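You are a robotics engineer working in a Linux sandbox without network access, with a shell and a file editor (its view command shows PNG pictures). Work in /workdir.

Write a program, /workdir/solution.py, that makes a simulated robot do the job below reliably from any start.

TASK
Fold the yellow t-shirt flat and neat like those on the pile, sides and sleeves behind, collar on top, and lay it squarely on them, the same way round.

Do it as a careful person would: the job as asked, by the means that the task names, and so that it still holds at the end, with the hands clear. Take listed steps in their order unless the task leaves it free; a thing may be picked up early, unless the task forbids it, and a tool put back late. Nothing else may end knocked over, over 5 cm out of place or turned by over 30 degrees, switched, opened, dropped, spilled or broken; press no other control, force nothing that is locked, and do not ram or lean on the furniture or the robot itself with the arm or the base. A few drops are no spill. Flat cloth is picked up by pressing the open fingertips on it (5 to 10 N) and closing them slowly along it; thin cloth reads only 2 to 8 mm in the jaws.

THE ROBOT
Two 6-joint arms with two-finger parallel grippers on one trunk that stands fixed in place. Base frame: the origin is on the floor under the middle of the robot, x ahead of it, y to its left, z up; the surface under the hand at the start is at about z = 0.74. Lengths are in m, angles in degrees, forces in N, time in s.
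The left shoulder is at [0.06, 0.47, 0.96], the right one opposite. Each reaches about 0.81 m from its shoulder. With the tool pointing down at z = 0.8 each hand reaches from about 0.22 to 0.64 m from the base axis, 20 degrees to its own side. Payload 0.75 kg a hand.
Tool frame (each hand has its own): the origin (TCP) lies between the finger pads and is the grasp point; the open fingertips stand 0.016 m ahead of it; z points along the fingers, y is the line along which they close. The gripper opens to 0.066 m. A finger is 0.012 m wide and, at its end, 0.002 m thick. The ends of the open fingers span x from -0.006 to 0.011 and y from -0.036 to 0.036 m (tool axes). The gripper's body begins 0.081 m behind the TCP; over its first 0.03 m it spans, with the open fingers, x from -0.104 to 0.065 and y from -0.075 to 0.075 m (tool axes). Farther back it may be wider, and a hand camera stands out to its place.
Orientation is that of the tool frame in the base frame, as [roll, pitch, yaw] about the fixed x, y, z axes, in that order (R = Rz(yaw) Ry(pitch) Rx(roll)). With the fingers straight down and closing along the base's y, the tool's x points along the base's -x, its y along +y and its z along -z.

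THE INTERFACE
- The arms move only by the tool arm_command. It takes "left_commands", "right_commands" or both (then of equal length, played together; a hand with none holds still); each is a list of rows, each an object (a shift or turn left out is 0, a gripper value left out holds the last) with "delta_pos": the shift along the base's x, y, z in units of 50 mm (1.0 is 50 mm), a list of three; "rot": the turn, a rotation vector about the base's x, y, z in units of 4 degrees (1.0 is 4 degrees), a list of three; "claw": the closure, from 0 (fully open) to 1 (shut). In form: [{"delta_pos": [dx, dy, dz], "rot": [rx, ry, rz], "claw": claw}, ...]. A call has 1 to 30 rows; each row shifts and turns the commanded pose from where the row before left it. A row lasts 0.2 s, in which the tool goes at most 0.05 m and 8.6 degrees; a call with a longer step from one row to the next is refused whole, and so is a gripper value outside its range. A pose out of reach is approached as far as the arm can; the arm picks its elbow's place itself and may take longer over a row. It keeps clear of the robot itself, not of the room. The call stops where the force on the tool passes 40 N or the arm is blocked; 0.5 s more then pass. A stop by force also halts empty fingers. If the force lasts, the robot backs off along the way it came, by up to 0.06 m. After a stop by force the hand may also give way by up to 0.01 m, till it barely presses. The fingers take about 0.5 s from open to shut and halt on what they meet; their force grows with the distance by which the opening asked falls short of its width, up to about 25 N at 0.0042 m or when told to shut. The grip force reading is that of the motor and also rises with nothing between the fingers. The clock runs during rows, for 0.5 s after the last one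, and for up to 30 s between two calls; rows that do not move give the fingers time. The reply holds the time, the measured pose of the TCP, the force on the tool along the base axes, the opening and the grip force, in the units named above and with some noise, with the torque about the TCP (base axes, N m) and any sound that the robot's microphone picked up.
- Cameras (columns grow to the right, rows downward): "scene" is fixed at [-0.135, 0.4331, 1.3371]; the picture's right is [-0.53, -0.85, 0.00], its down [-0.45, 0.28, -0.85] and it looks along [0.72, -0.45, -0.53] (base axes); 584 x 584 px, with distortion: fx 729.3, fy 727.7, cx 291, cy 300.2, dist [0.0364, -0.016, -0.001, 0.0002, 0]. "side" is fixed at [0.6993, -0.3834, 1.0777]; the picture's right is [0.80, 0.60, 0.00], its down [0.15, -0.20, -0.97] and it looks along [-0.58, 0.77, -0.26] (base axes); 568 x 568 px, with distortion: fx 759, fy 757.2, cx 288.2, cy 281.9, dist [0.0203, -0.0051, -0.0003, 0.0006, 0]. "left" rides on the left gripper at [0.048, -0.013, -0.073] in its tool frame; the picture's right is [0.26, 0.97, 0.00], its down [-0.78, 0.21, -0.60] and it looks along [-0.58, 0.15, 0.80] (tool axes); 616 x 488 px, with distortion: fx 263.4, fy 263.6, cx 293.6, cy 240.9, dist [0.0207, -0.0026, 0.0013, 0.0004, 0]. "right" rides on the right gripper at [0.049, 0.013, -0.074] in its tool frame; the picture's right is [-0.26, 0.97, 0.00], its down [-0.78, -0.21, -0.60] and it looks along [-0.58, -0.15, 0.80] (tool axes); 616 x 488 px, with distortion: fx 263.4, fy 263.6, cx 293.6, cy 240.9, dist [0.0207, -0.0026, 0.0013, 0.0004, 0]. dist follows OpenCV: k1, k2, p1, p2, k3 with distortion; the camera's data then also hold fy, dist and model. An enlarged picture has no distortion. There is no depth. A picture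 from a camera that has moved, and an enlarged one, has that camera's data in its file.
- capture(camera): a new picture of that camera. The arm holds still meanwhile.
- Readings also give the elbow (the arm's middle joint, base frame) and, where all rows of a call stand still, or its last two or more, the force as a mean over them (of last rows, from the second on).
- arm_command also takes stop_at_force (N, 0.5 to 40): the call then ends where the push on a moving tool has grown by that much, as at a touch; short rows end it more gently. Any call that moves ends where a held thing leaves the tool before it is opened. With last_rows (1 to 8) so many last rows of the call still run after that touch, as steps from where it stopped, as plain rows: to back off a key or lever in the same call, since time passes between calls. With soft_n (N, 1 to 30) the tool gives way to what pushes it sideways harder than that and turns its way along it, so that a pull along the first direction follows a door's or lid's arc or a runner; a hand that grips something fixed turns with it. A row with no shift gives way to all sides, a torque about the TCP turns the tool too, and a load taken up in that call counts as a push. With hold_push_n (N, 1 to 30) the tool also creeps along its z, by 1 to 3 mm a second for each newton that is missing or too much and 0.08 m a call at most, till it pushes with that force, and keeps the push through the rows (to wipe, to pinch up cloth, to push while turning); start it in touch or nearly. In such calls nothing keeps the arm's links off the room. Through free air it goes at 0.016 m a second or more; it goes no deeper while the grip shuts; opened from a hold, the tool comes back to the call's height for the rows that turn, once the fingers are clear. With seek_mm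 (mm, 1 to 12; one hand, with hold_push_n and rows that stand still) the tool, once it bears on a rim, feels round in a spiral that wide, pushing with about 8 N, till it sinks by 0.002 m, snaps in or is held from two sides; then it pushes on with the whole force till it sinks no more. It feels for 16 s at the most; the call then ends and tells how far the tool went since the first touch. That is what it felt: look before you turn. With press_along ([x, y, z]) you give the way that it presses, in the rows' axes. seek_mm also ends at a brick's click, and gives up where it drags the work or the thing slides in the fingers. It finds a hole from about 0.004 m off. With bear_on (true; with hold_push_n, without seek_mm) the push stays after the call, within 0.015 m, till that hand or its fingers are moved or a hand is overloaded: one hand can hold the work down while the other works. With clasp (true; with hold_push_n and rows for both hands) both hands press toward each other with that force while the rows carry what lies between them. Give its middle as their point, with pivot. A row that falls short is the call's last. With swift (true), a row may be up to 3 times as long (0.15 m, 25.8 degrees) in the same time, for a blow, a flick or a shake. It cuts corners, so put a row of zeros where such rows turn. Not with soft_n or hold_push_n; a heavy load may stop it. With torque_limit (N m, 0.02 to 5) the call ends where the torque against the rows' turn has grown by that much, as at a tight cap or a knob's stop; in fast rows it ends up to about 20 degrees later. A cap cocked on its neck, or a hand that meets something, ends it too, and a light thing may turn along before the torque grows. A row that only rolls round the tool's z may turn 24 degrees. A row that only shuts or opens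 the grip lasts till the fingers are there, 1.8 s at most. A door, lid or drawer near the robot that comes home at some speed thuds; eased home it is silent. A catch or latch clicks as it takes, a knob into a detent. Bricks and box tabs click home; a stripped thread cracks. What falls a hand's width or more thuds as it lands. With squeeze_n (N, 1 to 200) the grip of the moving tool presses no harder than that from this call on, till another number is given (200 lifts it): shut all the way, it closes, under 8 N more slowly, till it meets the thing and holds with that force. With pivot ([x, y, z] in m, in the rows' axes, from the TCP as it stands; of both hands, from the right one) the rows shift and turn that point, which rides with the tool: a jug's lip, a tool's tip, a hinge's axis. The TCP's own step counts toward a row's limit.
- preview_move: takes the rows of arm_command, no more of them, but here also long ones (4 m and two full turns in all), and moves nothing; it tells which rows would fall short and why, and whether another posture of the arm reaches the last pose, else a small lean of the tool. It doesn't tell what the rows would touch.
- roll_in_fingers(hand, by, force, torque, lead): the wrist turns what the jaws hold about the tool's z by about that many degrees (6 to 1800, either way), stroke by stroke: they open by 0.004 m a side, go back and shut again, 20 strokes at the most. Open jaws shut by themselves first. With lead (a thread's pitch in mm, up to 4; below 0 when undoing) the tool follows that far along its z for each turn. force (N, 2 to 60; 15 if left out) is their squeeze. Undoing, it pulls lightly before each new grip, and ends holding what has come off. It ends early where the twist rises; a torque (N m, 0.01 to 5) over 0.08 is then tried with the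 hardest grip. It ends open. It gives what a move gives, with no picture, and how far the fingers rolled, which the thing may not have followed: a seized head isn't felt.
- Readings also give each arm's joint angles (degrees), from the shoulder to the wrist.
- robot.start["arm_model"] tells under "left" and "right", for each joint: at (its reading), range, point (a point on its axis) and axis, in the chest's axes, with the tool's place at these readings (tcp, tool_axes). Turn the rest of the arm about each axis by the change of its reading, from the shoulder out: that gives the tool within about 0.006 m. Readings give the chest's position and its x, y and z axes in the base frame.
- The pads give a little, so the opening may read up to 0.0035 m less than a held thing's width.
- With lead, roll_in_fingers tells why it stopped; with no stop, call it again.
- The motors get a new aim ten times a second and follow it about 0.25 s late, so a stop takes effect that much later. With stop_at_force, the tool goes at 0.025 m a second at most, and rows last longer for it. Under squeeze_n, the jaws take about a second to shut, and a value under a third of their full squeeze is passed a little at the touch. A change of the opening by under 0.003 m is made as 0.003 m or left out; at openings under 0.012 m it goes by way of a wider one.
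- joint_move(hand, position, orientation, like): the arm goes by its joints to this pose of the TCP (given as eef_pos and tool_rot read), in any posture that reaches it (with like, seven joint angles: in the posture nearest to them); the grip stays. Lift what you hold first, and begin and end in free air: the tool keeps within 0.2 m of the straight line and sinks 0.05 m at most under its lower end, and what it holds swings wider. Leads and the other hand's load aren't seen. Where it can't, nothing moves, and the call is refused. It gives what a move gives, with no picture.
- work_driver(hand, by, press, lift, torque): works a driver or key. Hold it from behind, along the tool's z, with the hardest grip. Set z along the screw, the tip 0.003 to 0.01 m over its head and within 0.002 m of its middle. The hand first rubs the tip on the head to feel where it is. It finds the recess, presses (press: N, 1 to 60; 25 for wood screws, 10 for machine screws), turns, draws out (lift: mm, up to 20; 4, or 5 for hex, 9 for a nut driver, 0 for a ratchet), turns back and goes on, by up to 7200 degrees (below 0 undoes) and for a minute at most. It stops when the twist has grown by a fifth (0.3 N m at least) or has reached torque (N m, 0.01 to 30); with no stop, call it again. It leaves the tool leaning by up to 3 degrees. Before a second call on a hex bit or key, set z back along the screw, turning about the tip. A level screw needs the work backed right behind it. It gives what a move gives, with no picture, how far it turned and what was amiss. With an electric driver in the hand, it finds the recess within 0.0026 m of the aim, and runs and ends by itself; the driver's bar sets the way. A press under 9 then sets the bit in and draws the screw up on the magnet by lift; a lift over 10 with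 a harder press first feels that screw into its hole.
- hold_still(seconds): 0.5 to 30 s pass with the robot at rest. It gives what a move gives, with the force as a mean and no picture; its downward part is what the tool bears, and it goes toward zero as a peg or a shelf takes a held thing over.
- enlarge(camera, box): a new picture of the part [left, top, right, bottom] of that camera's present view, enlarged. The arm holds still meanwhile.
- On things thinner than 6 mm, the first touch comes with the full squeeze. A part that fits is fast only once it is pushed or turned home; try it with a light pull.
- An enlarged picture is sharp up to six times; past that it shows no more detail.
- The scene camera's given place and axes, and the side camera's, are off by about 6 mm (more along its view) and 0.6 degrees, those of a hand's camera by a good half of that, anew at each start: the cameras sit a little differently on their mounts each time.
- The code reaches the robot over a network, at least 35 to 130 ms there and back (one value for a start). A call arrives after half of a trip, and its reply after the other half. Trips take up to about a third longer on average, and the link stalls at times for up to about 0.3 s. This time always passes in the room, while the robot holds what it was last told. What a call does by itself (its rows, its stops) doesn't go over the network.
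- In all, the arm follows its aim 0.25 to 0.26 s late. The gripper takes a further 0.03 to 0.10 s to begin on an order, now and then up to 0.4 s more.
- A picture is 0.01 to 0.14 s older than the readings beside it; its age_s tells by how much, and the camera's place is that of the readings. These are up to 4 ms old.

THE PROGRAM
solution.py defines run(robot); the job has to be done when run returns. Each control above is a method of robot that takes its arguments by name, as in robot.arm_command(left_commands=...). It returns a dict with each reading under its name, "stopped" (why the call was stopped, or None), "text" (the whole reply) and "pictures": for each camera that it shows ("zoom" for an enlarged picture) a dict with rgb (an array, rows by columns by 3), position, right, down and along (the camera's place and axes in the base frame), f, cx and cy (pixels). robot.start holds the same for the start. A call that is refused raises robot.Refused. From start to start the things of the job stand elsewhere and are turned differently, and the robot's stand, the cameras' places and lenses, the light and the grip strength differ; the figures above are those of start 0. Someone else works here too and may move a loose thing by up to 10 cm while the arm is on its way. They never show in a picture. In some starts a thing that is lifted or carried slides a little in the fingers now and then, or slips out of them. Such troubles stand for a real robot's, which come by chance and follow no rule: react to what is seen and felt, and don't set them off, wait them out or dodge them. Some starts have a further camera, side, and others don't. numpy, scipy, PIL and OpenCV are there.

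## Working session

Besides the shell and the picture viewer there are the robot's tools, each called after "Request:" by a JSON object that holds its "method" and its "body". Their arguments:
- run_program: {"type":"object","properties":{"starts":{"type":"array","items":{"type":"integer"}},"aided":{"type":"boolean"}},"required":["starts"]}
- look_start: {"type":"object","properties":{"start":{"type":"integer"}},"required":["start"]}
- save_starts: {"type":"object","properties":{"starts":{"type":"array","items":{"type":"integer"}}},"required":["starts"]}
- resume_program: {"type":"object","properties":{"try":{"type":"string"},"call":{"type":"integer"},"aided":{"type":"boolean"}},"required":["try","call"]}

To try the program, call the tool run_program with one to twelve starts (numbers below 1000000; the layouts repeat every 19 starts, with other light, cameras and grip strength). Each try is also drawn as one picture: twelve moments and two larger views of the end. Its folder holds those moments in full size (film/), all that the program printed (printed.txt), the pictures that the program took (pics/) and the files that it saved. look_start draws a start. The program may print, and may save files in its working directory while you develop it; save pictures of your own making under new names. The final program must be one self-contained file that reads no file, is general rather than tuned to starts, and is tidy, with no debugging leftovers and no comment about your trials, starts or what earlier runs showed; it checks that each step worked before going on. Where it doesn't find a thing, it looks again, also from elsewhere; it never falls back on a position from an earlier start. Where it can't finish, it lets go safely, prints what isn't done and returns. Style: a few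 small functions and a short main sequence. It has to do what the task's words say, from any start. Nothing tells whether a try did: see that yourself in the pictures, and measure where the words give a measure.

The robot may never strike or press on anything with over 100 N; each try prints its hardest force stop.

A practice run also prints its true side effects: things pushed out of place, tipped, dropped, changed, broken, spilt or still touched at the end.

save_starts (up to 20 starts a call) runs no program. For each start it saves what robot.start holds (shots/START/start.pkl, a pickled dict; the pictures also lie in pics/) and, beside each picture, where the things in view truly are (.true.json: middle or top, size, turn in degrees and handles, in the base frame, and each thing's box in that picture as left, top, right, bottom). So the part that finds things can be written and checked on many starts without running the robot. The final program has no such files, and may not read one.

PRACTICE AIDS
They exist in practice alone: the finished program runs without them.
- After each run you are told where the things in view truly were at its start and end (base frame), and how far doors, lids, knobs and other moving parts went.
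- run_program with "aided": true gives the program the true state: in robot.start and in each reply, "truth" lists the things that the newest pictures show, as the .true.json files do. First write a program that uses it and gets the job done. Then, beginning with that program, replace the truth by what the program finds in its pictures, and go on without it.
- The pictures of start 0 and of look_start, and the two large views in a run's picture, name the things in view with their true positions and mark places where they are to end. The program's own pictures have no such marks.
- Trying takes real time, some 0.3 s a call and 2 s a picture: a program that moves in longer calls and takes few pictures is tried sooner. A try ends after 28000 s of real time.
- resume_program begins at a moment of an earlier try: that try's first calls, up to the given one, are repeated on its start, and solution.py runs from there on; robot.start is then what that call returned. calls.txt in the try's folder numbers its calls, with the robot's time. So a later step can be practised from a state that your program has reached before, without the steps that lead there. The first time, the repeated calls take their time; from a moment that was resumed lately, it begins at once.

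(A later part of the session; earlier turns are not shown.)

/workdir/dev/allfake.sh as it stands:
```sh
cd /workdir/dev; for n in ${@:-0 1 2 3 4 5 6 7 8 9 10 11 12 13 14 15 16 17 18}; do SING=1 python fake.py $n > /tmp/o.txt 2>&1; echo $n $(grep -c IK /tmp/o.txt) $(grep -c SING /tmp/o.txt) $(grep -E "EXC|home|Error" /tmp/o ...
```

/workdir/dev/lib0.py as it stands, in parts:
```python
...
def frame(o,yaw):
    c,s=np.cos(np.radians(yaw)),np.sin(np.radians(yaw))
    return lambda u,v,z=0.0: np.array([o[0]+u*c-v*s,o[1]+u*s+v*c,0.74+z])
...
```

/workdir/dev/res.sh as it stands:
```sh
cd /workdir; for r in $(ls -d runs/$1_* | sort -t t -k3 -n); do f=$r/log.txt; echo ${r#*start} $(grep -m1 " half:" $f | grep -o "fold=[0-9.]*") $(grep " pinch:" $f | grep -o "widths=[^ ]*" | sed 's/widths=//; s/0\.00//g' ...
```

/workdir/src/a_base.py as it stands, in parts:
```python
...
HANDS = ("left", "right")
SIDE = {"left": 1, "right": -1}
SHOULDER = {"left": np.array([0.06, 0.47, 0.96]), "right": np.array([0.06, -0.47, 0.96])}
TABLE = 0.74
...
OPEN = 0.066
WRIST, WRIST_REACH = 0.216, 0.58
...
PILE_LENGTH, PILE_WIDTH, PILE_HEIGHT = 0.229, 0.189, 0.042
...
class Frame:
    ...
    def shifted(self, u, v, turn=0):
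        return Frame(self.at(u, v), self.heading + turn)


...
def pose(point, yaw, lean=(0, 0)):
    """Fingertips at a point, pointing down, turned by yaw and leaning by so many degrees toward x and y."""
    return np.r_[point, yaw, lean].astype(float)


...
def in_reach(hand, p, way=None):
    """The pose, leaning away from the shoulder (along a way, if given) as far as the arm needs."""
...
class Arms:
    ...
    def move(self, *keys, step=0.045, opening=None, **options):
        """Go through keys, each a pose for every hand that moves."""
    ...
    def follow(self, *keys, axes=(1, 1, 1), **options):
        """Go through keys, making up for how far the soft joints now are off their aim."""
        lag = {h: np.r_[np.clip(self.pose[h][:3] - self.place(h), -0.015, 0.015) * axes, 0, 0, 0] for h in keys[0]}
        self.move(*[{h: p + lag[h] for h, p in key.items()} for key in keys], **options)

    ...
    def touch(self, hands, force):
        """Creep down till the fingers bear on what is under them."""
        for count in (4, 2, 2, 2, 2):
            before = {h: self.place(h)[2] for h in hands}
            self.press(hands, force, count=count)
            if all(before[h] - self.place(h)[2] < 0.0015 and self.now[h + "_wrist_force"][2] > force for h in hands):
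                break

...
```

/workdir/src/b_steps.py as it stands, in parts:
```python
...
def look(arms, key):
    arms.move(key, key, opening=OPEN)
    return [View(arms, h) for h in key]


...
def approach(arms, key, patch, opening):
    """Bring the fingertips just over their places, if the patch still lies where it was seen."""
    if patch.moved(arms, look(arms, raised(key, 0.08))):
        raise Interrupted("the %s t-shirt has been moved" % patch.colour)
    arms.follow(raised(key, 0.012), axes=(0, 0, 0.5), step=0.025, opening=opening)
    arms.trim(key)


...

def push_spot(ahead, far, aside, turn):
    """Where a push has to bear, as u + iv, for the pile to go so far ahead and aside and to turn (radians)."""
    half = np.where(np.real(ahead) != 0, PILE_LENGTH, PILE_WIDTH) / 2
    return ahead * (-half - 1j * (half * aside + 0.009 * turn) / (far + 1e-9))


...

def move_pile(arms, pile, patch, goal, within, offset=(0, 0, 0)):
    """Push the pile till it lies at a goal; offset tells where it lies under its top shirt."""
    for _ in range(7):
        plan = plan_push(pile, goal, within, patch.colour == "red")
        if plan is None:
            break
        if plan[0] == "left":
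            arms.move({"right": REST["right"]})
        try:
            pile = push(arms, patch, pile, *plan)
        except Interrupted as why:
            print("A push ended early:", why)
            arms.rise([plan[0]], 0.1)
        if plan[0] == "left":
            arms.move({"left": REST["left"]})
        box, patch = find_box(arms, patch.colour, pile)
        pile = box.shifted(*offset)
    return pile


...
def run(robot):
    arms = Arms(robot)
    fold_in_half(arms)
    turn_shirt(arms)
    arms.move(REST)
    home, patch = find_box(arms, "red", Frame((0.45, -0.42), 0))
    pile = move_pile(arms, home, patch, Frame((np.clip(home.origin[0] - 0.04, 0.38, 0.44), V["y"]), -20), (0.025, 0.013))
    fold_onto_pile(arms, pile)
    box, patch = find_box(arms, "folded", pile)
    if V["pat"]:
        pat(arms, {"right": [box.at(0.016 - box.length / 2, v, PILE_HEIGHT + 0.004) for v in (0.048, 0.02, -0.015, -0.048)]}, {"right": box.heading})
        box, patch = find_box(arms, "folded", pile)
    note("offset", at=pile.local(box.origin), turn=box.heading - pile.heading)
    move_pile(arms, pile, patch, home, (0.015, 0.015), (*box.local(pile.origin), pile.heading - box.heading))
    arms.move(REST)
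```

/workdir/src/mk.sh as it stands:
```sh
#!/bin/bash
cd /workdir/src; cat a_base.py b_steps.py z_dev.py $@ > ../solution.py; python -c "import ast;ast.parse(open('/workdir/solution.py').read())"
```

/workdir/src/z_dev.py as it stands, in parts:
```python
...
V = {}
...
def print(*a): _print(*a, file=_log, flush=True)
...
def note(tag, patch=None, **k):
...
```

View /workdir/pics/m.png

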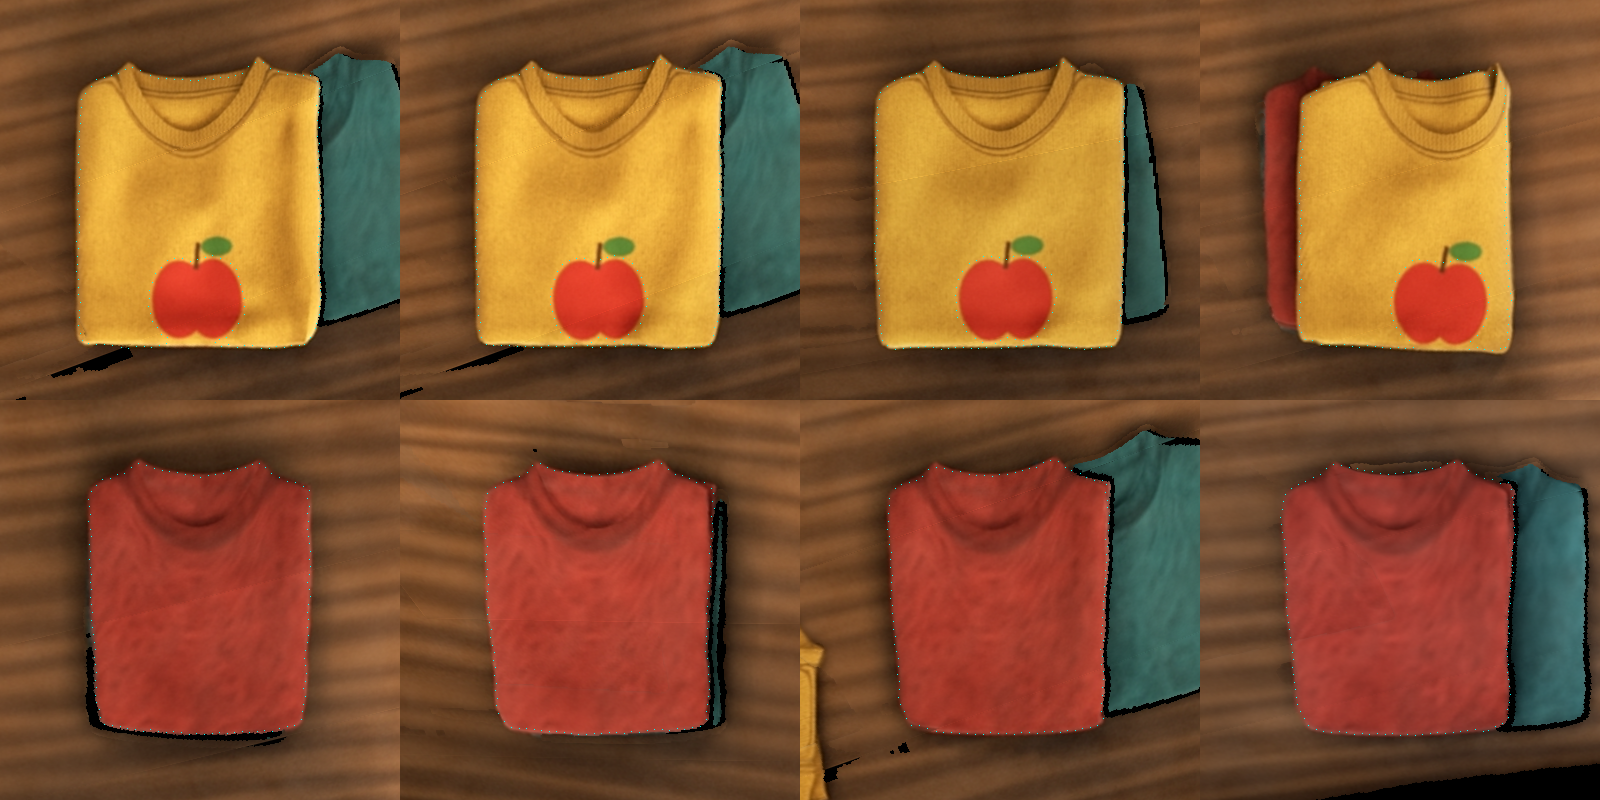

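```bash
cd /workdir/src; python - <<'E'
s=open('b_steps.py').read()
a=s.index('def push_spot('); b=s.index('def move_pile')
s=s[:a]+'''def push_spot(ahead, far, turn):
    """Where a push has to bear, as u + iv, for the pile to go so far ahead and to turn (radians)."""
    half = np.where(np.real(ahead) != 0, PILE_LENGTH, PILE_WIDTH) / 2
    return -ahead * (half + 0.009j * turn / (far + 1e-9))


def plan_push(pile, goal, within, bare):
    """The first of up to three pushes along arcs that best bring the pile to a goal; None if it lies well."""
    rng, count = np.random.default_rng(0), 100000
    place, heading, end, end_heading = complex(*pile.origin), np.radians(pile.heading), complex(*goal.origin), np.radians(goal.heading)
    cost, pushes = 0, []

    def miss():
        return ((place - end).real / within[0]) ** 2 + ((place - end).imag / within[1]) ** 2 + ((heading - end_heading) / np.radians(within[2])) ** 2

    def wrists(lean):
        back = WRIST * np.sin(np.radians(lean))
        return np.array([at + (spot - (back + gap) * ahead) * np.exp(1j * angle) for at, angle, gap in (start + (0.04,), (place, heading, 0))])

    as_it_lies = miss()
    for used in (0.4, 0.8, 1):
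        ahead = rng.choice([1j, -1j, 1, -1], count, p=[0.4, 0.4, 0.1, 0.1])
        bend = np.where(ahead.real == 0, 4.5, 2.5)
        far = rng.uniform(0.03, 0.35, count) * (rng.random(count) < used)
        turn = far * bend * rng.uniform(-1, 1, count)
        if used == 1:
            turn = end_heading - heading + rng.normal(0, 0.1, count)
            far = np.clip(((end - place) / ahead / np.exp(1j * (heading + turn / 2))).real, 0, 0.35)
            turn = np.clip(turn, -bend * far, bend * far)
        spot, start = push_spot(ahead, far, turn), (place, heading)
        place, heading = place + far * ahead * np.exp(1j * (heading + turn / 2)), heading + turn
        left, right = (abs(wrists(lean) - complex(*SHOULDER[h][:2])).max(0) < WRIST_REACH for h, lean in zip(HANDS, (36, -10 if bare else V["lean"])))
        free = (wrists(25).real.min(0) > 0.18 + 0.07 * abs(ahead.imag)) & (place.real > 0.31) & (abs(place.imag + 0.34) < 0.26) & (abs(heading) < 0.8)
        cost = cost + (far > 0) * (2 + 3 * far + abs(turn) + 1.5 * abs(ahead.real) + 1e6 * ~(free & (left | right)))
        pushes.append((np.where(right, "right", "left"), ahead, far, turn))
    best = np.argmin(cost + miss())
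    note("plan", cost=[(cost + miss())[best], as_it_lies], arcs=[[p[1][best].real, p[1][best].imag, p[2][best], np.degrees(p[3][best])] for p in pushes if p[2][best]])
    if (cost + miss())[best] < as_it_lies - 0.01:
        return next([value[best] for value in one] for one in pushes if one[2][best] > 0)
    return None


def push(arms, patch, pile, hand, ahead, far, turn):
    """Push the pile along an arc by the foot of one edge, with the open fingers just clear of the table."""
    spot, count = push_spot(ahead, far, turn), int(far / 0.015) + 1
    step = far * ahead / count / np.sinc(turn / 2 / np.pi) * np.exp(0.5j * turn / count)
    frames = [pile]
    for _ in range(count):
        frames.append(frames[-1].shifted(step.real, step.imag, np.degrees(turn) / count))

    def key(frame, gap, height):
        at, yaw = spot - gap * ahead, frame.heading + 90 * ahead.imag
        way = np.array([ahead.real, ahead.imag]) @ frame.axes
        return {hand: in_reach(hand, pose(frame.at(at.real, at.imag, height), yaw, lean * way), way)}

    lean = V["lean"]
    lean = max(lean, np.linalg.norm(key(frames[-1], 0, 0)[hand][4:])) if hand == "left" else lean
    note("push", hand=SIDE[hand], ahead=[ahead.real, ahead.imag], far=far, aside=0, turn=np.degrees(turn), goal=frames[-1])
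    approach(arms, key(pile, 0.04, 0.002), patch, OPEN)
    arms.touch([hand], V["touch"])
    table = arms.place(hand)[2] - TABLE
    glide = np.clip(table + 0.008, 0.007, 0.016)
    note("table", z=table, f=np.round(arms.now[hand + "_wrist_force"]))
    arms.move(key(pile, 0.04, glide + 0.025), key(pile, 0.035, glide + 0.01))
    zs = [table, arms.place(hand)[2] - TABLE - table]; fs = []; lags = []
    arms.follow(key(pile, 0.016, glide), axes=(0.5, 0.5, 0.5))
    zs.append(arms.place(hand)[2] - TABLE - table)
    try:
        for i in range(0, count + 1, 3):
            lags.append(arms.pose[hand][2] - arms.place(hand)[2])
            arms.follow(*[key(frame, 0, glide) for frame in frames[i:i + 3]], axes=V["gain"])
            zs.append(arms.place(hand)[2] - TABLE - table); fs.append(np.round(arms.now[hand + "_wrist_force"]))
    finally:
        note("runup", z=np.round(1000 * np.array(zs)), lags=np.round(1000 * np.array(lags)), fs=fs + [np.round(arms.now[hand + "_wrist_force"])], lean=np.linalg.norm(arms.pose[hand][4:]))
    note("pushed", miss=arms.place(hand) - key(frames[-1], 0, 0)[hand][:3], f=np.round(arms.now[hand + "_wrist_force"]))
    arms.follow(key(frames[-1], 0.035, glide + 0.01), key(frames[-1], 0.04, 0.12), axes=(0, 0, 1))
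    return frames[-1]


'''+s[b:]
s=s.replace('(0.025, 0.013))','(0.03, 0.013, 8))').replace('(0.015, 0.015)','(0.016, 0.016, 10)')
s=s.replace('''    arms.move(key, key, opening=OPEN)
''','''    arms.move(key, key, opening=OPEN)
    if "right" in key and abs(key["right"][0] - 0.4) < 1e-6: print("   LAG", np.round(1000 * (arms.pose["right"][:3] - arms.place("right"))), np.round(key["right"][1], 2))
''')
open('b_steps.py','w').write(s)
E
cat > v1.py <<'E'
def variants(n):
    S=[2,7,8,11,13,15,18,0,4,5,10,17]; i=S.index(n) if n in S else 0
    return dict(lean=14,touch=6,gain=(0.5,0.5,0.8),pat=True,bite=0.05,shift=[0.01,0.02,0.015][i%3],skew=0.015,y=-0.125,du=0.009,inward={'left':14,'right':-6})
SNAP=()
E
./mk.sh v1.py; cd ..; time bash dev/allfake.sh
```

```text
0 0 10 home miss [-0.002 -0. ] 1 R(-1,0)0.12/-3 R(0,1)0.23/-13 | L(0,-1)0.11/29 R(0,-1)0.13/-7 R(1,0)0.07/-2
1 0 0 home miss [-0.005 0. ] 2 R(0,1)0.16/31 R(0,1)0.17/-45 | L(0,-1)0.10/23 R(0,-1)0.12/22 R(0,-1)0.11/-29
2 0 0 home miss [-0.001 0.001] 0 R(0,1)0.11/-5 R(0,1)0.32/-20 | L(0,-1)0.11/9 R(0,-1)0.32/16
3 0 0 home miss [-0.016 -0.001] 12 R(0,1)0.17/45 R(0,1)0.17/-44 | L(0,-1)0.13/34 R(0,-1)0.21/-22
4 0 0 home miss [0.005 0.002] -3 R(0,1)0.22/-39 | L(0,-1)0.08/21 R(0,-1)0.14/14
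5 0 0 home miss [-0.004 -0. ] 3 R(0,1)0.22/16 R(0,1)0.16/-43 | L(0,-1)0.10/25 R(0,-1)0.08/15 R(0,-1)0.20/-11
6 0 0 home miss [-0.003 0.001] 2 R(0,1)0.18/46 R(0,1)0.18/-46 | L(0,-1)0.06/13 R(0,-1)0.14/31 R(0,-1)0.16/-43
7 0 0 home miss [-0.002 0. ] -1 R(0,1)0.19/-24 | L(0,-1)0.10/14 R(0,-1)0.08/9
8 0 0 home miss [-0.001 0.001] -1 R(0,1)0.25/-54 | L(0,-1)0.04/10 R(0,-1)0.21/43
9 0 0 home miss [-0.003 0. ] 2 R(0,1)0.23/7 R(0,1)0.12/-32 | L(0,-1)0.11/30 R(0,-1)0.24/-3
10 0 0 home miss [-0.002 0.001] 0 R(0,1)0.27/-24 | L(0,-1)0.07/7 R(0,-1)0.20/16
11 0 0 home miss [-0.003 -0. ] 0 R(0,1)0.18/-33 | L(0,-1)0.08/16 R(0,-1)0.10/16
12 0 0 home miss [-0. 0.001] -2 R(0,1)0.34/-40 | L(0,-1)0.08/10 R(0,-1)0.27/27
13 0 0 home miss [-0.013 -0.001] 9 R(0,1)0.16/34 R(0,1)0.17/-44 | L(0,-1)0.13/34 R(0,-1)0.19/-14
14 0 0 home miss [-0.003 0.001] 2 R(-1,0)0.11/15 R(0,1)0.29/-10 | R(0,1)0.03/7 L(0,-1)0.15/38 R(0,-1)0.19/-48
15 0 0 home miss [-0.003 0.001] 2 R(0,1)0.20/35 R(0,1)0.18/-46 | L(0,-1)0.10/25 R(0,-1)0.18/14 R(0,-1)0.10/-26
16 0 0 home miss [-0.002 0.001] 0 R(0,1)0.25/-0 R(0,1)0.11/-29 | L(0,-1)0.11/29 R(0,-1)0.25/0
17 0 0 home miss [-0.015 -0.003] 7 R(0,1)0.11/10 R(0,1)0.16/-42 | L(0,-1)0.10/27 R(0,-1)0.17/11
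18 0 0 home miss [-0.002 0.002] 2 R(0,-1)0.16/40 R(0,1)0.23/10 R(0,1)0.17/-44 | L(0,-1)0.10/27 R(0,-1)0.09/-13 R(1,0)0.12/-18
real	3m17.565s
user	2m28.944s
sys	0m16.409s
```

Request:
{"method": "run_program", "body": {"starts": [2,7,8,11,13,15,18,0,4,5,10,17], "aided": true}}

```text
start 2: the program ran to its end; ended at 218 s after 180 calls; force stops 0; side effects: none; picture: runs/031_start2/film.png
truly, at the start (base frame, m): yellow t-shirt middle [0.457, -0.081, 0.742], its own corners (two of the hem, then the upper outer ends) [[0.254, 0.119, 0.742], [0.203, -0.21, 0.742], [0.532, -0.348, 0.743], [0.609, 0.151, 0.743]], the middle of its top edge [0.658, -0.112, 0.742], 100% lying open; folded red t-shirt middle [0.335, -0.563, 0.771], turned -84.0 degrees; folded teal t-shirt middle [0.335, -0.556, 0.75], turned -86.0 degrees
truly, at the end (base frame, m): yellow t-shirt middle [0.336, -0.571, 0.794], its own corners (two of the hem, then the upper outer ends) [[0.436, -0.557, 0.792], [0.415, -0.58, 0.79], [0.335, -0.525, 0.796], [0.394, -0.58, 0.782]], the middle of its top edge [0.448, -0.557, 0.783], 28% lying open; folded red t-shirt middle [0.337, -0.561, 0.771], turned -85.0 degrees; folded teal t-shirt middle [0.34, -0.557, 0.75], turned -85.0 degrees

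start 7: the program ran to its end; ended at 187 s after 152 calls; force stops 0; side effects: none; picture: runs/031_start7/film.png
truly, at the start (base frame, m): yellow t-shirt middle [0.467, 0.076, 0.742], its own corners (two of the hem, then the upper outer ends) [[0.277, 0.289, 0.742], [0.205, -0.036, 0.742], [0.524, -0.196, 0.743], [0.634, 0.297, 0.743]], the middle of its top edge [0.665, 0.031, 0.742], 100% lying open; folded red t-shirt middle [0.358, -0.32, 0.771], turned -85.0 degrees; folded teal t-shirt middle [0.358, -0.315, 0.75], turned -88.0 degrees
truly, at the end (base frame, m): yellow t-shirt middle [0.358, -0.327, 0.793], its own corners (two of the hem, then the upper outer ends) [[0.452, -0.308, 0.783], [0.45, -0.354, 0.783], [0.369, -0.273, 0.794], [0.413, -0.359, 0.784]], the middle of its top edge [0.471, -0.35, 0.783], 30% lying open; folded red t-shirt middle [0.374, -0.321, 0.771], turned -93.0 degrees; folded teal t-shirt middle [0.371, -0.324, 0.75], turned -94.0 degrees

start 8: the program ran to its end; ended at 108 s after 95 calls; force stops 1, the hardest at 40 N; side effects: vt pile was pushed out of place; vt shirt is still touched; picture: runs/031_start8/film.png
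truly, at the start (base frame, m): yellow t-shirt middle [0.465, 0.096, 0.742], its own corners (two of the hem, then the upper outer ends) [[0.242, 0.273, 0.742], [0.226, -0.059, 0.742], [0.567, -0.162, 0.743], [0.592, 0.342, 0.743]], the middle of its top edge [0.668, 0.086, 0.742], 100% lying open; folded red t-shirt middle [0.384, -0.378, 0.771], turned -58.0 degrees; folded teal t-shirt middle [0.379, -0.379, 0.75], turned -61.0 degrees
truly, at the end (base frame, m): yellow t-shirt middle [0.419, -0.088, 1.009], its own corners (two of the hem, then the upper outer ends) [[0.511, -0.048, 0.878], [0.497, -0.054, 1.072], [0.451, -0.111, 0.993], [0.441, -0.078, 0.792]], the middle of its top edge [0.499, -0.036, 1.048], 10% lying open; folded red t-shirt middle [0.354, -0.155, 0.771], turned -105.0 degrees; folded teal t-shirt middle [0.352, -0.163, 0.75], turned -104.0 degrees
EXC Interrupted('a pose was out of reach')

start 11: the program ran to its end; ended at 180 s after 152 calls; force stops 0; side effects: none; picture: runs/031_start11/film.png
truly, at the start (base frame, m): yellow t-shirt middle [0.497, 0.162, 0.742], its own corners (two of the hem, then the upper outer ends) [[0.273, 0.337, 0.742], [0.259, 0.005, 0.742], [0.602, -0.095, 0.743], [0.622, 0.409, 0.743]], the middle of its top edge [0.7, 0.153, 0.742], 100% lying open; folded red t-shirt middle [0.43, -0.306, 0.771], turned -72.0 degrees; folded teal t-shirt middle [0.428, -0.3, 0.75], turned -75.0 degrees
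truly, at the end (base frame, m): yellow t-shirt middle [0.426, -0.299, 0.793], its own corners (two of the hem, then the upper outer ends) [[0.511, -0.271, 0.783], [0.503, -0.299, 0.785], [0.459, -0.246, 0.791], [0.451, -0.321, 0.783]], the middle of its top edge [0.54, -0.265, 0.783], 29% lying open; folded red t-shirt middle [0.448, -0.294, 0.771], turned -78.0 degrees; folded teal t-shirt middle [0.447, -0.289, 0.75], turned -79.0 degrees

start 13: the program ran to its end; ended at 209 s after 174 calls; force stops 1, the hardest at 40 N; side effects: none; picture: runs/031_start13/film.png
truly, at the start (base frame, m): yellow t-shirt middle [0.442, -0.027, 0.742], its own corners (two of the hem, then the upper outer ends) [[0.217, 0.148, 0.742], [0.204, -0.185, 0.742], [0.547, -0.284, 0.743], [0.567, 0.22, 0.743]], the middle of its top edge [0.645, -0.035, 0.742], 100% lying open; folded red t-shirt middle [0.425, -0.459, 0.771], turned -99.0 degrees; folded teal t-shirt middle [0.423, -0.46, 0.75], turned -102.0 degrees
truly, at the end (base frame, m): yellow t-shirt middle [0.412, -0.467, 0.793], its own corners (two of the hem, then the upper outer ends) [[0.508, -0.449, 0.783], [0.492, -0.5, 0.783], [0.437, -0.431, 0.793], [0.444, -0.491, 0.782]], the middle of its top edge [0.528, -0.481, 0.783], 29% lying open; folded red t-shirt middle [0.42, -0.459, 0.771], turned -96.0 degrees; folded teal t-shirt middle [0.42, -0.463, 0.75], turned -97.0 degrees

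start 15: the program ran to its end; ended at 218 s after 180 calls; force stops 0; side effects: none; picture: runs/031_start15/film.png
truly, at the start (base frame, m): yellow t-shirt middle [0.47, -0.056, 0.742], its own corners (two of the hem, then the upper outer ends) [[0.194, 0.017, 0.742], [0.313, -0.294, 0.742], [0.667, -0.251, 0.743], [0.486, 0.221, 0.743]], the middle of its top edge [0.659, 0.017, 0.742], 100% lying open; folded red t-shirt middle [0.5, -0.512, 0.771], turned -97.0 degrees; folded teal t-shirt middle [0.498, -0.514, 0.75], turned -99.0 degrees
truly, at the end (base frame, m): yellow t-shirt middle [0.484, -0.522, 0.794], its own corners (two of the hem, then the upper outer ends) [[0.586, -0.496, 0.783], [0.56, -0.537, 0.783], [0.501, -0.48, 0.792], [0.544, -0.555, 0.783]], the middle of its top edge [0.598, -0.521, 0.783], 29% lying open; folded red t-shirt middle [0.486, -0.522, 0.771], turned -87.0 degrees; folded teal t-shirt middle [0.49, -0.519, 0.75], turned -86.0 degrees

start 18: the program ran to its end; ended at 259 s after 215 calls; force stops 0; side effects: none; picture: runs/031_start18/film.png
truly, at the start (base frame, m): yellow t-shirt middle [0.468, 0.099, 0.742], its own corners (two of the hem, then the upper outer ends) [[0.227, 0.251, 0.742], [0.248, -0.081, 0.742], [0.598, -0.145, 0.743], [0.566, 0.358, 0.743]], the middle of its top edge [0.671, 0.112, 0.742], 100% lying open
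truly, at the end (base frame, m): yellow t-shirt middle [0.542, -0.354, 0.793], its own corners (two of the hem, then the upper outer ends) [[0.648, -0.367, 0.783], [0.613, -0.391, 0.783], [0.573, -0.315, 0.791], [0.587, -0.38, 0.782]], the middle of its top edge [0.648, -0.393, 0.784], 28% lying open; folded red t-shirt middle [0.556, -0.349, 0.771], turned -110.0 degrees; folded teal t-shirt middle [0.554, -0.349, 0.75], turned -110.0 degrees

start 0: the program ran to its end; ended at 232 s after 192 calls; force stops 0; side effects: none; picture: runs/031_start0/film.png
truly, at the start (base frame, m): yellow t-shirt middle [0.449, 0.121, 0.742], its own corners (two of the hem, then the upper outer ends) [[0.229, 0.302, 0.742], [0.207, -0.03, 0.742], [0.547, -0.139, 0.743], [0.58, 0.365, 0.743]], the middle of its top edge [0.652, 0.107, 0.742], 100% lying open
truly, at the end (base frame, m): yellow t-shirt middle [0.505, -0.36, 0.794], its own corners (two of the hem, then the upper outer ends) [[0.599, -0.341, 0.783], [0.596, -0.377, 0.783], [0.543, -0.324, 0.793], [0.534, -0.367, 0.782]], the middle of its top edge [0.612, -0.356, 0.786], 27% lying open; folded red t-shirt middle [0.509, -0.363, 0.771], turned -89.0 degrees; folded teal t-shirt middle [0.513, -0.364, 0.75], turned -90.0 degrees

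start 4: the program ran to its end; ended at 280 s after 239 calls; force stops 0; side effects: none; picture: runs/031_start4/film.png
truly, at the start (base frame, m): yellow t-shirt middle [0.452, 0.077, 0.742], its own corners (two of the hem, then the upper outer ends) [[0.234, 0.26, 0.742], [0.209, -0.072, 0.742], [0.548, -0.184, 0.743], [0.585, 0.32, 0.743]], the middle of its top edge [0.654, 0.061, 0.742], 100% lying open
truly, at the end (base frame, m): yellow t-shirt middle [0.513, -0.352, 0.793], its own corners (two of the hem, then the upper outer ends) [[0.574, -0.29, 0.787], [0.581, -0.328, 0.796], [0.526, -0.317, 0.792], [0.587, -0.323, 0.782]], the middle of its top edge [0.609, -0.282, 0.783], 30% lying open; folded red t-shirt middle [0.52, -0.331, 0.771], turned -56.0 degrees; folded teal t-shirt middle [0.521, -0.342, 0.75], turned -57.0 degrees

start 5: the program ran to its end; ended at 220 s after 177 calls; force stops 1, the hardest at 40 N; side effects: none; picture: runs/031_start5/film.png
truly, at the start (base frame, m): yellow t-shirt middle [0.461, -0.064, 0.742], its own corners (two of the hem, then the upper outer ends) [[0.253, 0.131, 0.742], [0.21, -0.199, 0.742], [0.542, -0.329, 0.743], [0.607, 0.171, 0.743]], the middle of its top edge [0.662, -0.09, 0.742], 100% lying open
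truly, at the end (base frame, m): yellow t-shirt middle [0.503, -0.507, 0.792], its own corners (two of the hem, then the upper outer ends) [[0.58, -0.468, 0.783], [0.58, -0.508, 0.785], [0.532, -0.496, 0.795], [0.531, -0.515, 0.782]], the middle of its top edge [0.619, -0.472, 0.783], 30% lying open; folded red t-shirt middle [0.525, -0.494, 0.771], turned -77.0 degrees; folded teal t-shirt middle [0.525, -0.487, 0.75], turned -79.0 degrees

start 10: the program ran to its end; ended at 23 s after 23 calls; force stops 0; side effects: vt shirt is still touched; picture: runs/031_start10/film.png
truly, at the start (base frame, m): yellow t-shirt middle [0.424, 0.115, 0.742], its own corners (two of the hem, then the upper outer ends) [[0.181, 0.265, 0.742], [0.205, -0.067, 0.742], [0.557, -0.128, 0.743], [0.521, 0.375, 0.743]], the middle of its top edge [0.627, 0.13, 0.742], 100% lying open; folded red t-shirt middle [0.33, -0.399, 0.771], turned -86.0 degrees; folded teal t-shirt middle [0.331, -0.394, 0.75], turned -89.0 degrees
truly, at the end (base frame, m): yellow t-shirt middle [0.564, 0.201, 0.832], its own corners (two of the hem, then the upper outer ends) [[0.573, 0.281, 0.801], [0.471, 0.13, 0.742], [0.588, 0.021, 0.742], [0.557, 0.288, 0.853]], the middle of its top edge [0.56, 0.264, 0.758], 20% lying open
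EXC Interrupted('stopped in row 10 (right hand): the held thing left the tool; the commanded pose is now

start 17: the program ran to its end; ended at 213 s after 173 calls; force stops 0; side effects: none; picture: runs/031_start17/film.png
truly, at the start (base frame, m): yellow t-shirt middle [0.469, 0.026, 0.742], its own corners (two of the hem, then the upper outer ends) [[0.316, 0.268, 0.742], [0.192, -0.041, 0.742], [0.48, -0.25, 0.743], [0.67, 0.217, 0.743]], the middle of its top edge [0.657, -0.05, 0.742], 100% lying open; folded red t-shirt middle [0.502, -0.394, 0.771], turned -76.0 degrees; folded teal t-shirt middle [0.501, -0.385, 0.75], turned -79.0 degrees
truly, at the end (base frame, m): yellow t-shirt middle [0.488, -0.393, 0.793], its own corners (two of the hem, then the upper outer ends) [[0.575, -0.338, 0.783], [0.568, -0.388, 0.79], [0.505, -0.362, 0.791], [0.562, -0.396, 0.782]], the middle of its top edge [0.6, -0.366, 0.783], 29% lying open; folded red t-shirt middle [0.498, -0.389, 0.771], turned -77.0 degrees; folded teal t-shirt middle [0.498, -0.383, 0.75], turned -78.0 degrees
```

```bash
cd /workdir; python dev/pushes.py 031 | cut -c1-200; bash dev/res.sh 031; for n in 8 10; do tail -n 22 runs/031_start$n/log.txt | grep -v -E "^  File|^    " | cut -c1-260; done; grep LAG runs/031_start4/log.txt | tr '\n' ' '
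```

```text
== 0 {'lean': 14, 'gain': (0.5, 0.5, 0.8)}
   R(-1,0) 0.12/ -2 z[1,-0,6,3,1,5,5] l14 end z6 | err [(-16, -4, 2), (-8, -3, 0)]
   R(0,1) 0.24/-20 z[2,16,6,3,5,7,8,6,6] l14 end z9 | err [(1, 0, 3), (7, -7, 2)]
   --
   L(0,-1) 0.11/+29 z[5,9,9,7,10,13] l33 end z18 | err [(21, 16, -1), (32, 22, -2)]
   R(0,-1) 0.14/ -9 z[2,5,0,6,7,6,6] l14 end z9 | err [(5, 1, -1), (15, 2, -2)]
   R(1,0) 0.07/ -1 z[2,16,7,7,7] l14 end z8 | err [(-4, 5, 2), (0, 4, 0)]
== 2 {'lean': 14, 'gain': (0.5, 0.5, 0.8)}
   R(0,1) 0.10/ -6 z[2,13,5,6,7,7] l14 end z9 | err [(-3, 1, 2), (-1, 1, 1)]
   R(0,1) 0.34/-27 z[2,15,8,4,7,8,8,9,7,7,8] l14 end z10 | err [(5, -4, 1), (3, -6, 1)]
   --
   L(0,-1) 0.10/ +7 z[12,1,3,1,1,1] l34 end z14 | err [(4, 3, -3), (2, -4, -3)]
   R(0,-1) 0.35/+22 z[1,4,1,9,7,9,9,8,8,8,8,8] l14 end z9 | err [(0, -1, -3), (3, 3, -3)]
== 4 {'lean': 14, 'gain': (0.5, 0.5, 0.8)}
   R(0,1) 0.22/-41 z[2,7,0,6,7,6,5,9,11] l14 end z13 | err [(18, -6, 1), (13, -15, 1)]
   --
   L(0,-1) 0.07/+17 z[10,3,7,1,5] l38 end z14 | err [(12, 9, -2), (12, 8, -2)]
   R(0,1) 0.08/ +2 z[1,12,7,6,6,8] l14 end z9 | err [(12, 2, 0), (12, 2, 1)]
   L(0,-1) 0.09/+11 z[7,11,8,8,11,12] l36 end z19 | err [(17, 15, -2), (14, 13, -2)]
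   R(0,-1) 0.05/ +9 z[1,2,-0,5,6] l14 end z7 | err [(11, 11, -1), (7, 4, -2)]
   R(0,-1) 0.34/-54 z[1,5,-1,1,9,9,8,7,-1,-1,0] l14 end z1 | err [(16, -8, -1), (11, -3, -2)]
   R(0,1) 0.23/+59 z[-22,34,31,28,28,27,30,27,27] l14 end z6 | err [(5, 7, 2), (6, -4, 1)]
== 5 {'lean': 14, 'gain': (0.5, 0.5, 0.8)}
   R(0,1) 0.22/+14 z[3,4,1,3,6,6,6,7,5] l14 end z8 | err [(5, 7, 3), (5, 0, 2)]
   R(0,1) 0.15/-40 z[4,13,6,2,7,5,11] l14 end z15 | err [(5, -2, 1)]
   --
   L(0,-1) 0.12/+30 !!row 3  40 N #146 [[0.377, -0.116, 0.769]] z[6,10,8,9,10] l33 | err [(17, 31, -4), (17, 39, -7)]
   R(0,-1) 0.30/ +0 z[0,3,0,4,5,6,7,5,5,6,5] l14 end z5 | err [(12, 6, 0), (12, 13, -2)]
== 7 {'lean': 14, 'gain': (0.5, 0.5, 0.8)}
   R(0,1) 0.20/-24 z[2,16,6,3,5,8,8,7] l14 end z9 | err [(3, 2, 2), (-1, -2, 1)]
   --
   L(0,-1) 0.10/ +9 z[5,9,9,8,11,11] l30 end z16 | err [(22, 12, -2), (18, 3, -3)]
   R(0,-1) 0.11/ +7 z[1,3,0,8,7,8] l14 end z8 | err [(7, -1, -2), (4, -4, -3)]
== 8 {'lean': 14, 'gain': (0.5, 0.5, 0.8)}
   R(0,1) 0.25/-54 !!row 3  40 N #68 [[0.294, -0.249, 0.769]] z[7,14,5,6,8,7,8,10] l12 | err [(-10, -30, 7), (-12, -38, 8)]
== 10 {'lean': 14, 'gain': (0.5, 0.5, 0.8)}
== 11 {'lean': 14, 'gain': (0.5, 0.5, 0.8)}
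   R(0,1) 0.18/-32 z[5,13,9,2,4,5,12,6] l14 end z11 | err [(-3, 5, 3), (-6, -4, 2)]
   --
   L(0,-1) 0.13/+22 z[4,6,7,6,10,11,11] l37 end z15 | err [(21, 12, 0), (21, 17, -2)]
   R(0,-1) 0.07/ +4 z[0,5,1,6,6] l14 end z7 | err [(8, 4, -1), (7, 9, -2)]
== 13 {'lean': 14, 'gain': (0.5, 0.5, 0.8)}
   R(0,1) 0.16/+34 z[2,14,10,5,6,8,7] l14 end z9 | err [(3, 0, 3), (4, -7, 1)]
   R(0,1) 0.17/-44 z[2,11,5,4,7,7,9,7] l14 end z8 | err [(12, -5, 0), (10, -12, 0)]
   --
   L(0,-1) 0.13/+33 !!row 3  40 N #145 [[0.325, -0.138, 0.767]] z[3,12,8,9,11] l36 | err [(10, 36, -7), (11, 40, -9)]
   R(0,-1) 0.23/-18 z[2,7,1,5,7,7,6,6,7] l14 end z10 | err [(5, -2, -2), (5, -6, -4)]
== 15 {'lean': 14, 'gain': (0.5, 0.5, 0.8)}
   R(0,1) 0.22/+32 z[-1,7,2,3,6,7,7,2,3] l14 end z2 | err [(-3, 2, 3), (-2, -4, 2)]
   R(0,1) 0.19/-47 z[-2,8,1,6,8,7,8,13] l14 end z12 | err [(8, 1, 2), (6, -5, 2)]
   --
   L(0,-1) 0.12/+28 z[11,2,5,3,4,2] l37 end z14 | err [(4, 9, -3), (7, 11, -3)]
   R(0,-1) 0.29/ -4 z[-1,3,1,4,4,6,6,6,5,5] l14 end z4 | err [(-1, -3, -4), (3, 0, -3)]
== 17 {'lean': 14, 'gain': (0.5, 0.5, 0.8)}
   R(0,1) 0.12/ +6 z[4,8,3,3,5,5,6] l14 end z10 | err [(2, 2, 2), (2, -4, 0)]
   R(0,1) 0.15/-40 z[4,11,2,4,8,5,10] l14 end z15 | err [(10, -3, 1), (6, -11, 0)]
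   --
   L(0,-1) 0.10/+26 z[9,7,4,4,3,8] l36 end z17 | err [(7, 9, -1), (7, 13, -3)]
   R(0,-1) 0.18/ +2 z[2,1,1,6,6,5,6,6] l14 end z8 | err [(4, 2, -2), (4, 8, -3)]
== 18 {'lean': 14, 'gain': (0.5, 0.5, 0.8)}
   R(0,-1) 0.24/+36 z[-0,3,7,5,5,6,6,5,7] l14 end z7 | err [(10, 4, 0), (11, 11, -3)]
   R(0,1) 0.33/ +6 z[1,2,3,3,4,6,6,6,6,6,5] l14 end z6 | err [(1, 2, 2), (2, -2, 1)]
   R(0,1) 0.14/-37 z[4,12,8,2,4,7,12] l14 end z16 | err [(5, -1, 1), (3, -8, 1)]
   --
   L(0,-1) 0.11/+27 z[13,0,2,-0,2,-1] l38 end z12 | err [(4, 10, -3), (6, 11, -3)]
   R(0,-1) 0.10/-17 z[3,0,0,3,3,4] l14 end z7 | err [(-1, 0, -3), (-1, -7, -2)]
   R(1,0) 0.12/-13 z[2,16,6,7,7,5] l14 end z8 | err [(0, 5, 2), (-2, 5, 2)]
0 fold=0.2201 [59,62] [62,45] length=0.2222 width=0.1901 at=[0.0035,0.002] turn=0.2592 825 814 816
2 fold=0.2057 [31,39] [44,69] length=0.242 width=0.1744 at=[0.0074,-0.0066] turn=2.0405 816 816 816
4 fold=0.1982 [42,42] [79,62] length=0.2404 width=0.1924 at=[-0.0049,-0.0062] turn=1.737 815 814 814
5 fold=0.2081 [32,36] [7,67] length=0.2395 width=0.188 at=[-0.0085,-0.0048] turn=1.3015 815 814 813
7 fold=0.2131 [34,3] [7,66] length=0.2325 width=0.1924 at=[-0.0025,-0.0016] turn=-0.1883 819 812 812
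8 fold=0.225 [3,4] [69,6]
10 [31,2]
11 fold=0.2122 [54,21] [66,64] length=0.232 width=0.1827 at=[-0.0077,0.0033] turn=0.9725 816 815 814
13 fold=0.209 [31,33] [48,64] length=0.2328 width=0.1965 at=[0.0019,-0.0038] turn=0.1528 824 815 815
15 fold=0.2087 [63,59] [69,75] length=0.2362 width=0.1904 at=[0.0046,-0.0005] turn=2.7105 815 813 813
17 fold=0.2065 [58,43] [72,74] length=0.2353 width=0.199 at=[-0.0013,0.0025] turn=3.309 817 816 816
18 fold=0.2089 [31,31] [65,65] length=0.2349 width=0.1854 at=[-0.0035,-0.0077] turn=2.7473 821 813 813
#84 t89 half: shirt=(0.395 0.488 -82.0) fold=0.2167 misfit=0.0216
   TRUE [[0.616,0.099,0.742],[0.29,0.065,0.746]] gap 0.328 sl [[0.254,0.141,0.741],[0.612,0.193,0.741]] neck [0.455,0.064,0.743] top 0.767
#94 t101 pinch: widths=[0.0069,0.006] miss=[[0.0032,-0.0022,0.0017],[0.0027,0.0049,-0.0056]]
   NOTE left hand out of reach, approached as far as the arm can: row 30 (row 30: joint 6 at its end (1 is at the shoulder); short by 0.012 m and 7.0 degrees) #95 [[0.348, -0.107, 1.124], [0.455, -0.058, 1.116]]
Traceback (most recent call last):
<run_path>.Interrupted: a pose was out of reach

wall 860
   ERR [[0.0053,-0.022,-0.0129,0.0153,0.0005,0.0009,0.0007,-0.0041,0.0009,-0.0082],[-0.0073,0.0289,0.0267,-0.1064,-0.0005,-0.0009,-0.0009,-0.0033,0.0023,0.0002]]
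   TRUE [[0.181,0.265,0.742],[0.205,-0.067,0.742]] gap 0.333 sl [[0.557,-0.128,0.743],[0.521,0.375,0.743]] neck [0.627,0.13,0.742] top 0.748
#22 t20 pinch: widths=[0.0031,0.002] miss=[[0.0006,-0.0012,0.0007],[0.0042,0.0033,-0.001]]
   NOTE stopped in row 10 (right hand): the held thing left the tool; the commanded pose is now the measured one #23 [[0.564, 0.254, 1.018], [0.558, -0.053, 0.993]]
Traceback (most recent call last):
<run_path>.Interrupted: stopped in row 10 (right hand): the held thing left the tool; the commanded pose is now the measured one

wall 198
   LAG [ 1. -0.  1.] -0.1    LAG [-2. -2.  9.] -0.1    LAG [ 3. -4.  0.] -0.42    LAG [-3.  0.  7.] -0.13    LAG [-1. -1.  6.] -0.1    LAG [-2. -1. 10.] -0.13    LAG [-1. -1. 10.] -0.13    LAG [ 2. -1.  9.] -0.2    LAG [-4. -3. 13.] -0.11    LAG [ 3. -2.  6.] -0.2    LAG [-4. -3.  9.] -0.23    LAG [-5. -1.  7.] -0.57    LAG [-6. -2.  3.] -0.34 
```

```bash
cd /workdir/runs; for n in 8 5 13; do grep -A1 "NOTE stopped" 031_start$n/log.txt | cut -c1-420; done; echo; grep -h -A0 runup 031_start{11,15,7}/log.txt | grep -o "fs=.*" | sed 's/\.0//g'; grep -E " plan:| pile:| result:" 031_start4/log.txt | cut -c1-200
```

```text
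   NOTE stopped in row 3 (right hand): the force on the tool passed its limit at 40 N #68 [[0.294, -0.249, 0.769]]
#68 t77 runup: z=[7.0,14.0,5.0,6.0,8.0,7.0,8.0,10.0] lags=[5.0,6.0,4.0,4.0,4.0,1.0] fs=[[6.0,0.0,-2.0],[4.0,-1.0,-4.0],[4.0,1.0,-3.0],[3.0,1.0,-4.0],[-2.0,-2.0,2.0],[0.0,1.0,-1.0]] lean=11.7445
   NOTE stopped in row 3 (left hand): the force on the tool passed its limit at 40 N #146 [[0.377, -0.116, 0.769]]
#146 t182 runup: z=[6.0,10.0,8.0,9.0,10.0] lags=[4.0,2.0,0.0] fs=[[-4.0,5.0,4.0],[-4.0,8.0,5.0],[5.0,-10.0,1.0]] lean=33.3065
   NOTE stopped in row 3 (left hand): the force on the tool passed its limit at 40 N #145 [[0.325, -0.138, 0.767]]
#145 t174 runup: z=[3.0,12.0,8.0,9.0,11.0] lags=[3.0,2.0,-1.0] fs=[[-4.0,7.0,4.0],[-2.0,7.0,5.0],[2.0,-6.0,-1.0]] lean=35.9005

fs=[[6,-1,0],[5,0,-2],[4,1,-4],[-4,-3,3],[-4,-3,2],[-4,-3,2]] lean=14
fs=[[-4,8,5],[-4,9,7],[-6,13,11],[-3,12,10],[-3,12,10]] lean=36.9604
fs=[[4,7,-3],[4,5,-3],[4,5,-3]] lean=14
fs=[[6,-2,-2],[-1,0,-1],[1,0,-2],[1,0,-1],[6,-0,-3],[3,-0,-4],[3,-0,-4]] lean=14
fs=[[6,-1,-4],[4,0,-3],[5,1,-3],[-1,-1,-2],[-3,-3,3],[-3,-3,3]] lean=14
fs=[[1,-1,1],[-3,4,2],[-4,7,3],[-4,7,3]] lean=36.9786
fs=[[4,6,-2],[4,5,-3],[5,5,-3],[5,5,-4],[5,3,-2],[5,4,-1],[4,2,-3],[4,2,-3]] lean=14
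fs=[[4,-1,-2],[4,-0,-2],[-3,-1,1],[-3,-3,2],[-3,-3,1],[-3,-3,1]] lean=14
fs=[[-4,7,3],[-2,9,10],[-3,12,9],[-3,12,9]] lean=30
fs=[[5,6,-4],[4,5,-3],[4,5,-3],[4,5,-3]] lean=14
#55 t61 pile: shirt=(0.504 -0.341 27.3) length=0.2141 width=0.1783
#55 t61 plan: cost=[5.5839,315.5776] arcs=[[0.0,1.0,0.2165,-41.2491]]
#77 t86 pile: shirt=(0.486 -0.132 -11.4) length=0.2151 width=0.1762
#77 t86 plan: cost=[3.7596,3.7596] arcs=[]
#99 t116 on pile: widths=[0.0064,0.0046] miss=[[0.0026,0.0037,-0.0039],[-0.0036,0.0033,-0.0082]] lean=[[45.9509,-27.2864],[-6.0,15.0]]
#108 t127 result: shirt=(0.480 -0.137 -9.5) length=0.2404 width=0.1924
#116 t139 result: shirt=(0.480 -0.137 -9.7) length=0.2406 width=0.1947
#116 t139 plan: cost=[87.3621,186.72] arcs=[[-0.0,-1.0,0.0673,17.0532]]
#134 t161 result: shirt=(0.478 -0.195 7.2) length=0.2418 width=0.1962
#134 t161 plan: cost=[17.6065,97.3049] arcs=[[0.0,1.0,0.0811,2.1734],[-0.0,-1.0,0.0937,17.295],[-0.0,-1.0,0.1343,-5.6075]]
#153 t182 result: shirt=(0.470 -0.114 10.5) length=0.2401 width=0.1954
#153 t182 plan: cost=[14.8462,220.455] arcs=[[-0.0,-1.0,0.0909,11.1857],[-0.0,-1.0,0.137,5.8584]]
#173 t204 result: shirt=(0.498 -0.192 20.3) length=0.2407 width=0.197
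#173 t204 plan: cost=[12.3467,96.9183] arcs=[[-0.0,-1.0,0.051,9.2053],[-0.0,-1.0,0.2758,-43.6224],[0.0,1.0,0.1693,43.6593]]
#190 t223 result: shirt=(0.517 -0.232 29.1) length=0.2401 width=0.1982
#190 t223 plan: cost=[8.0615,54.2875] arcs=[[-0.0,-1.0,0.3441,-54.2715],[0.0,1.0,0.2276,58.6805]]
#213 t251 result: shirt=(0.516 -0.571 -25.8) length=0.2423 width=0.195
#213 t251 plan: cost=[4.4408,232.7284] arcs=[[0.0,1.0,0.2298,59.1011]]
#238 t279 result: shirt=(0.508 -0.339 36.9) length=0.2404 width=0.193
#238 t279 plan: cost=[1.157,1.157] arcs=[]
```

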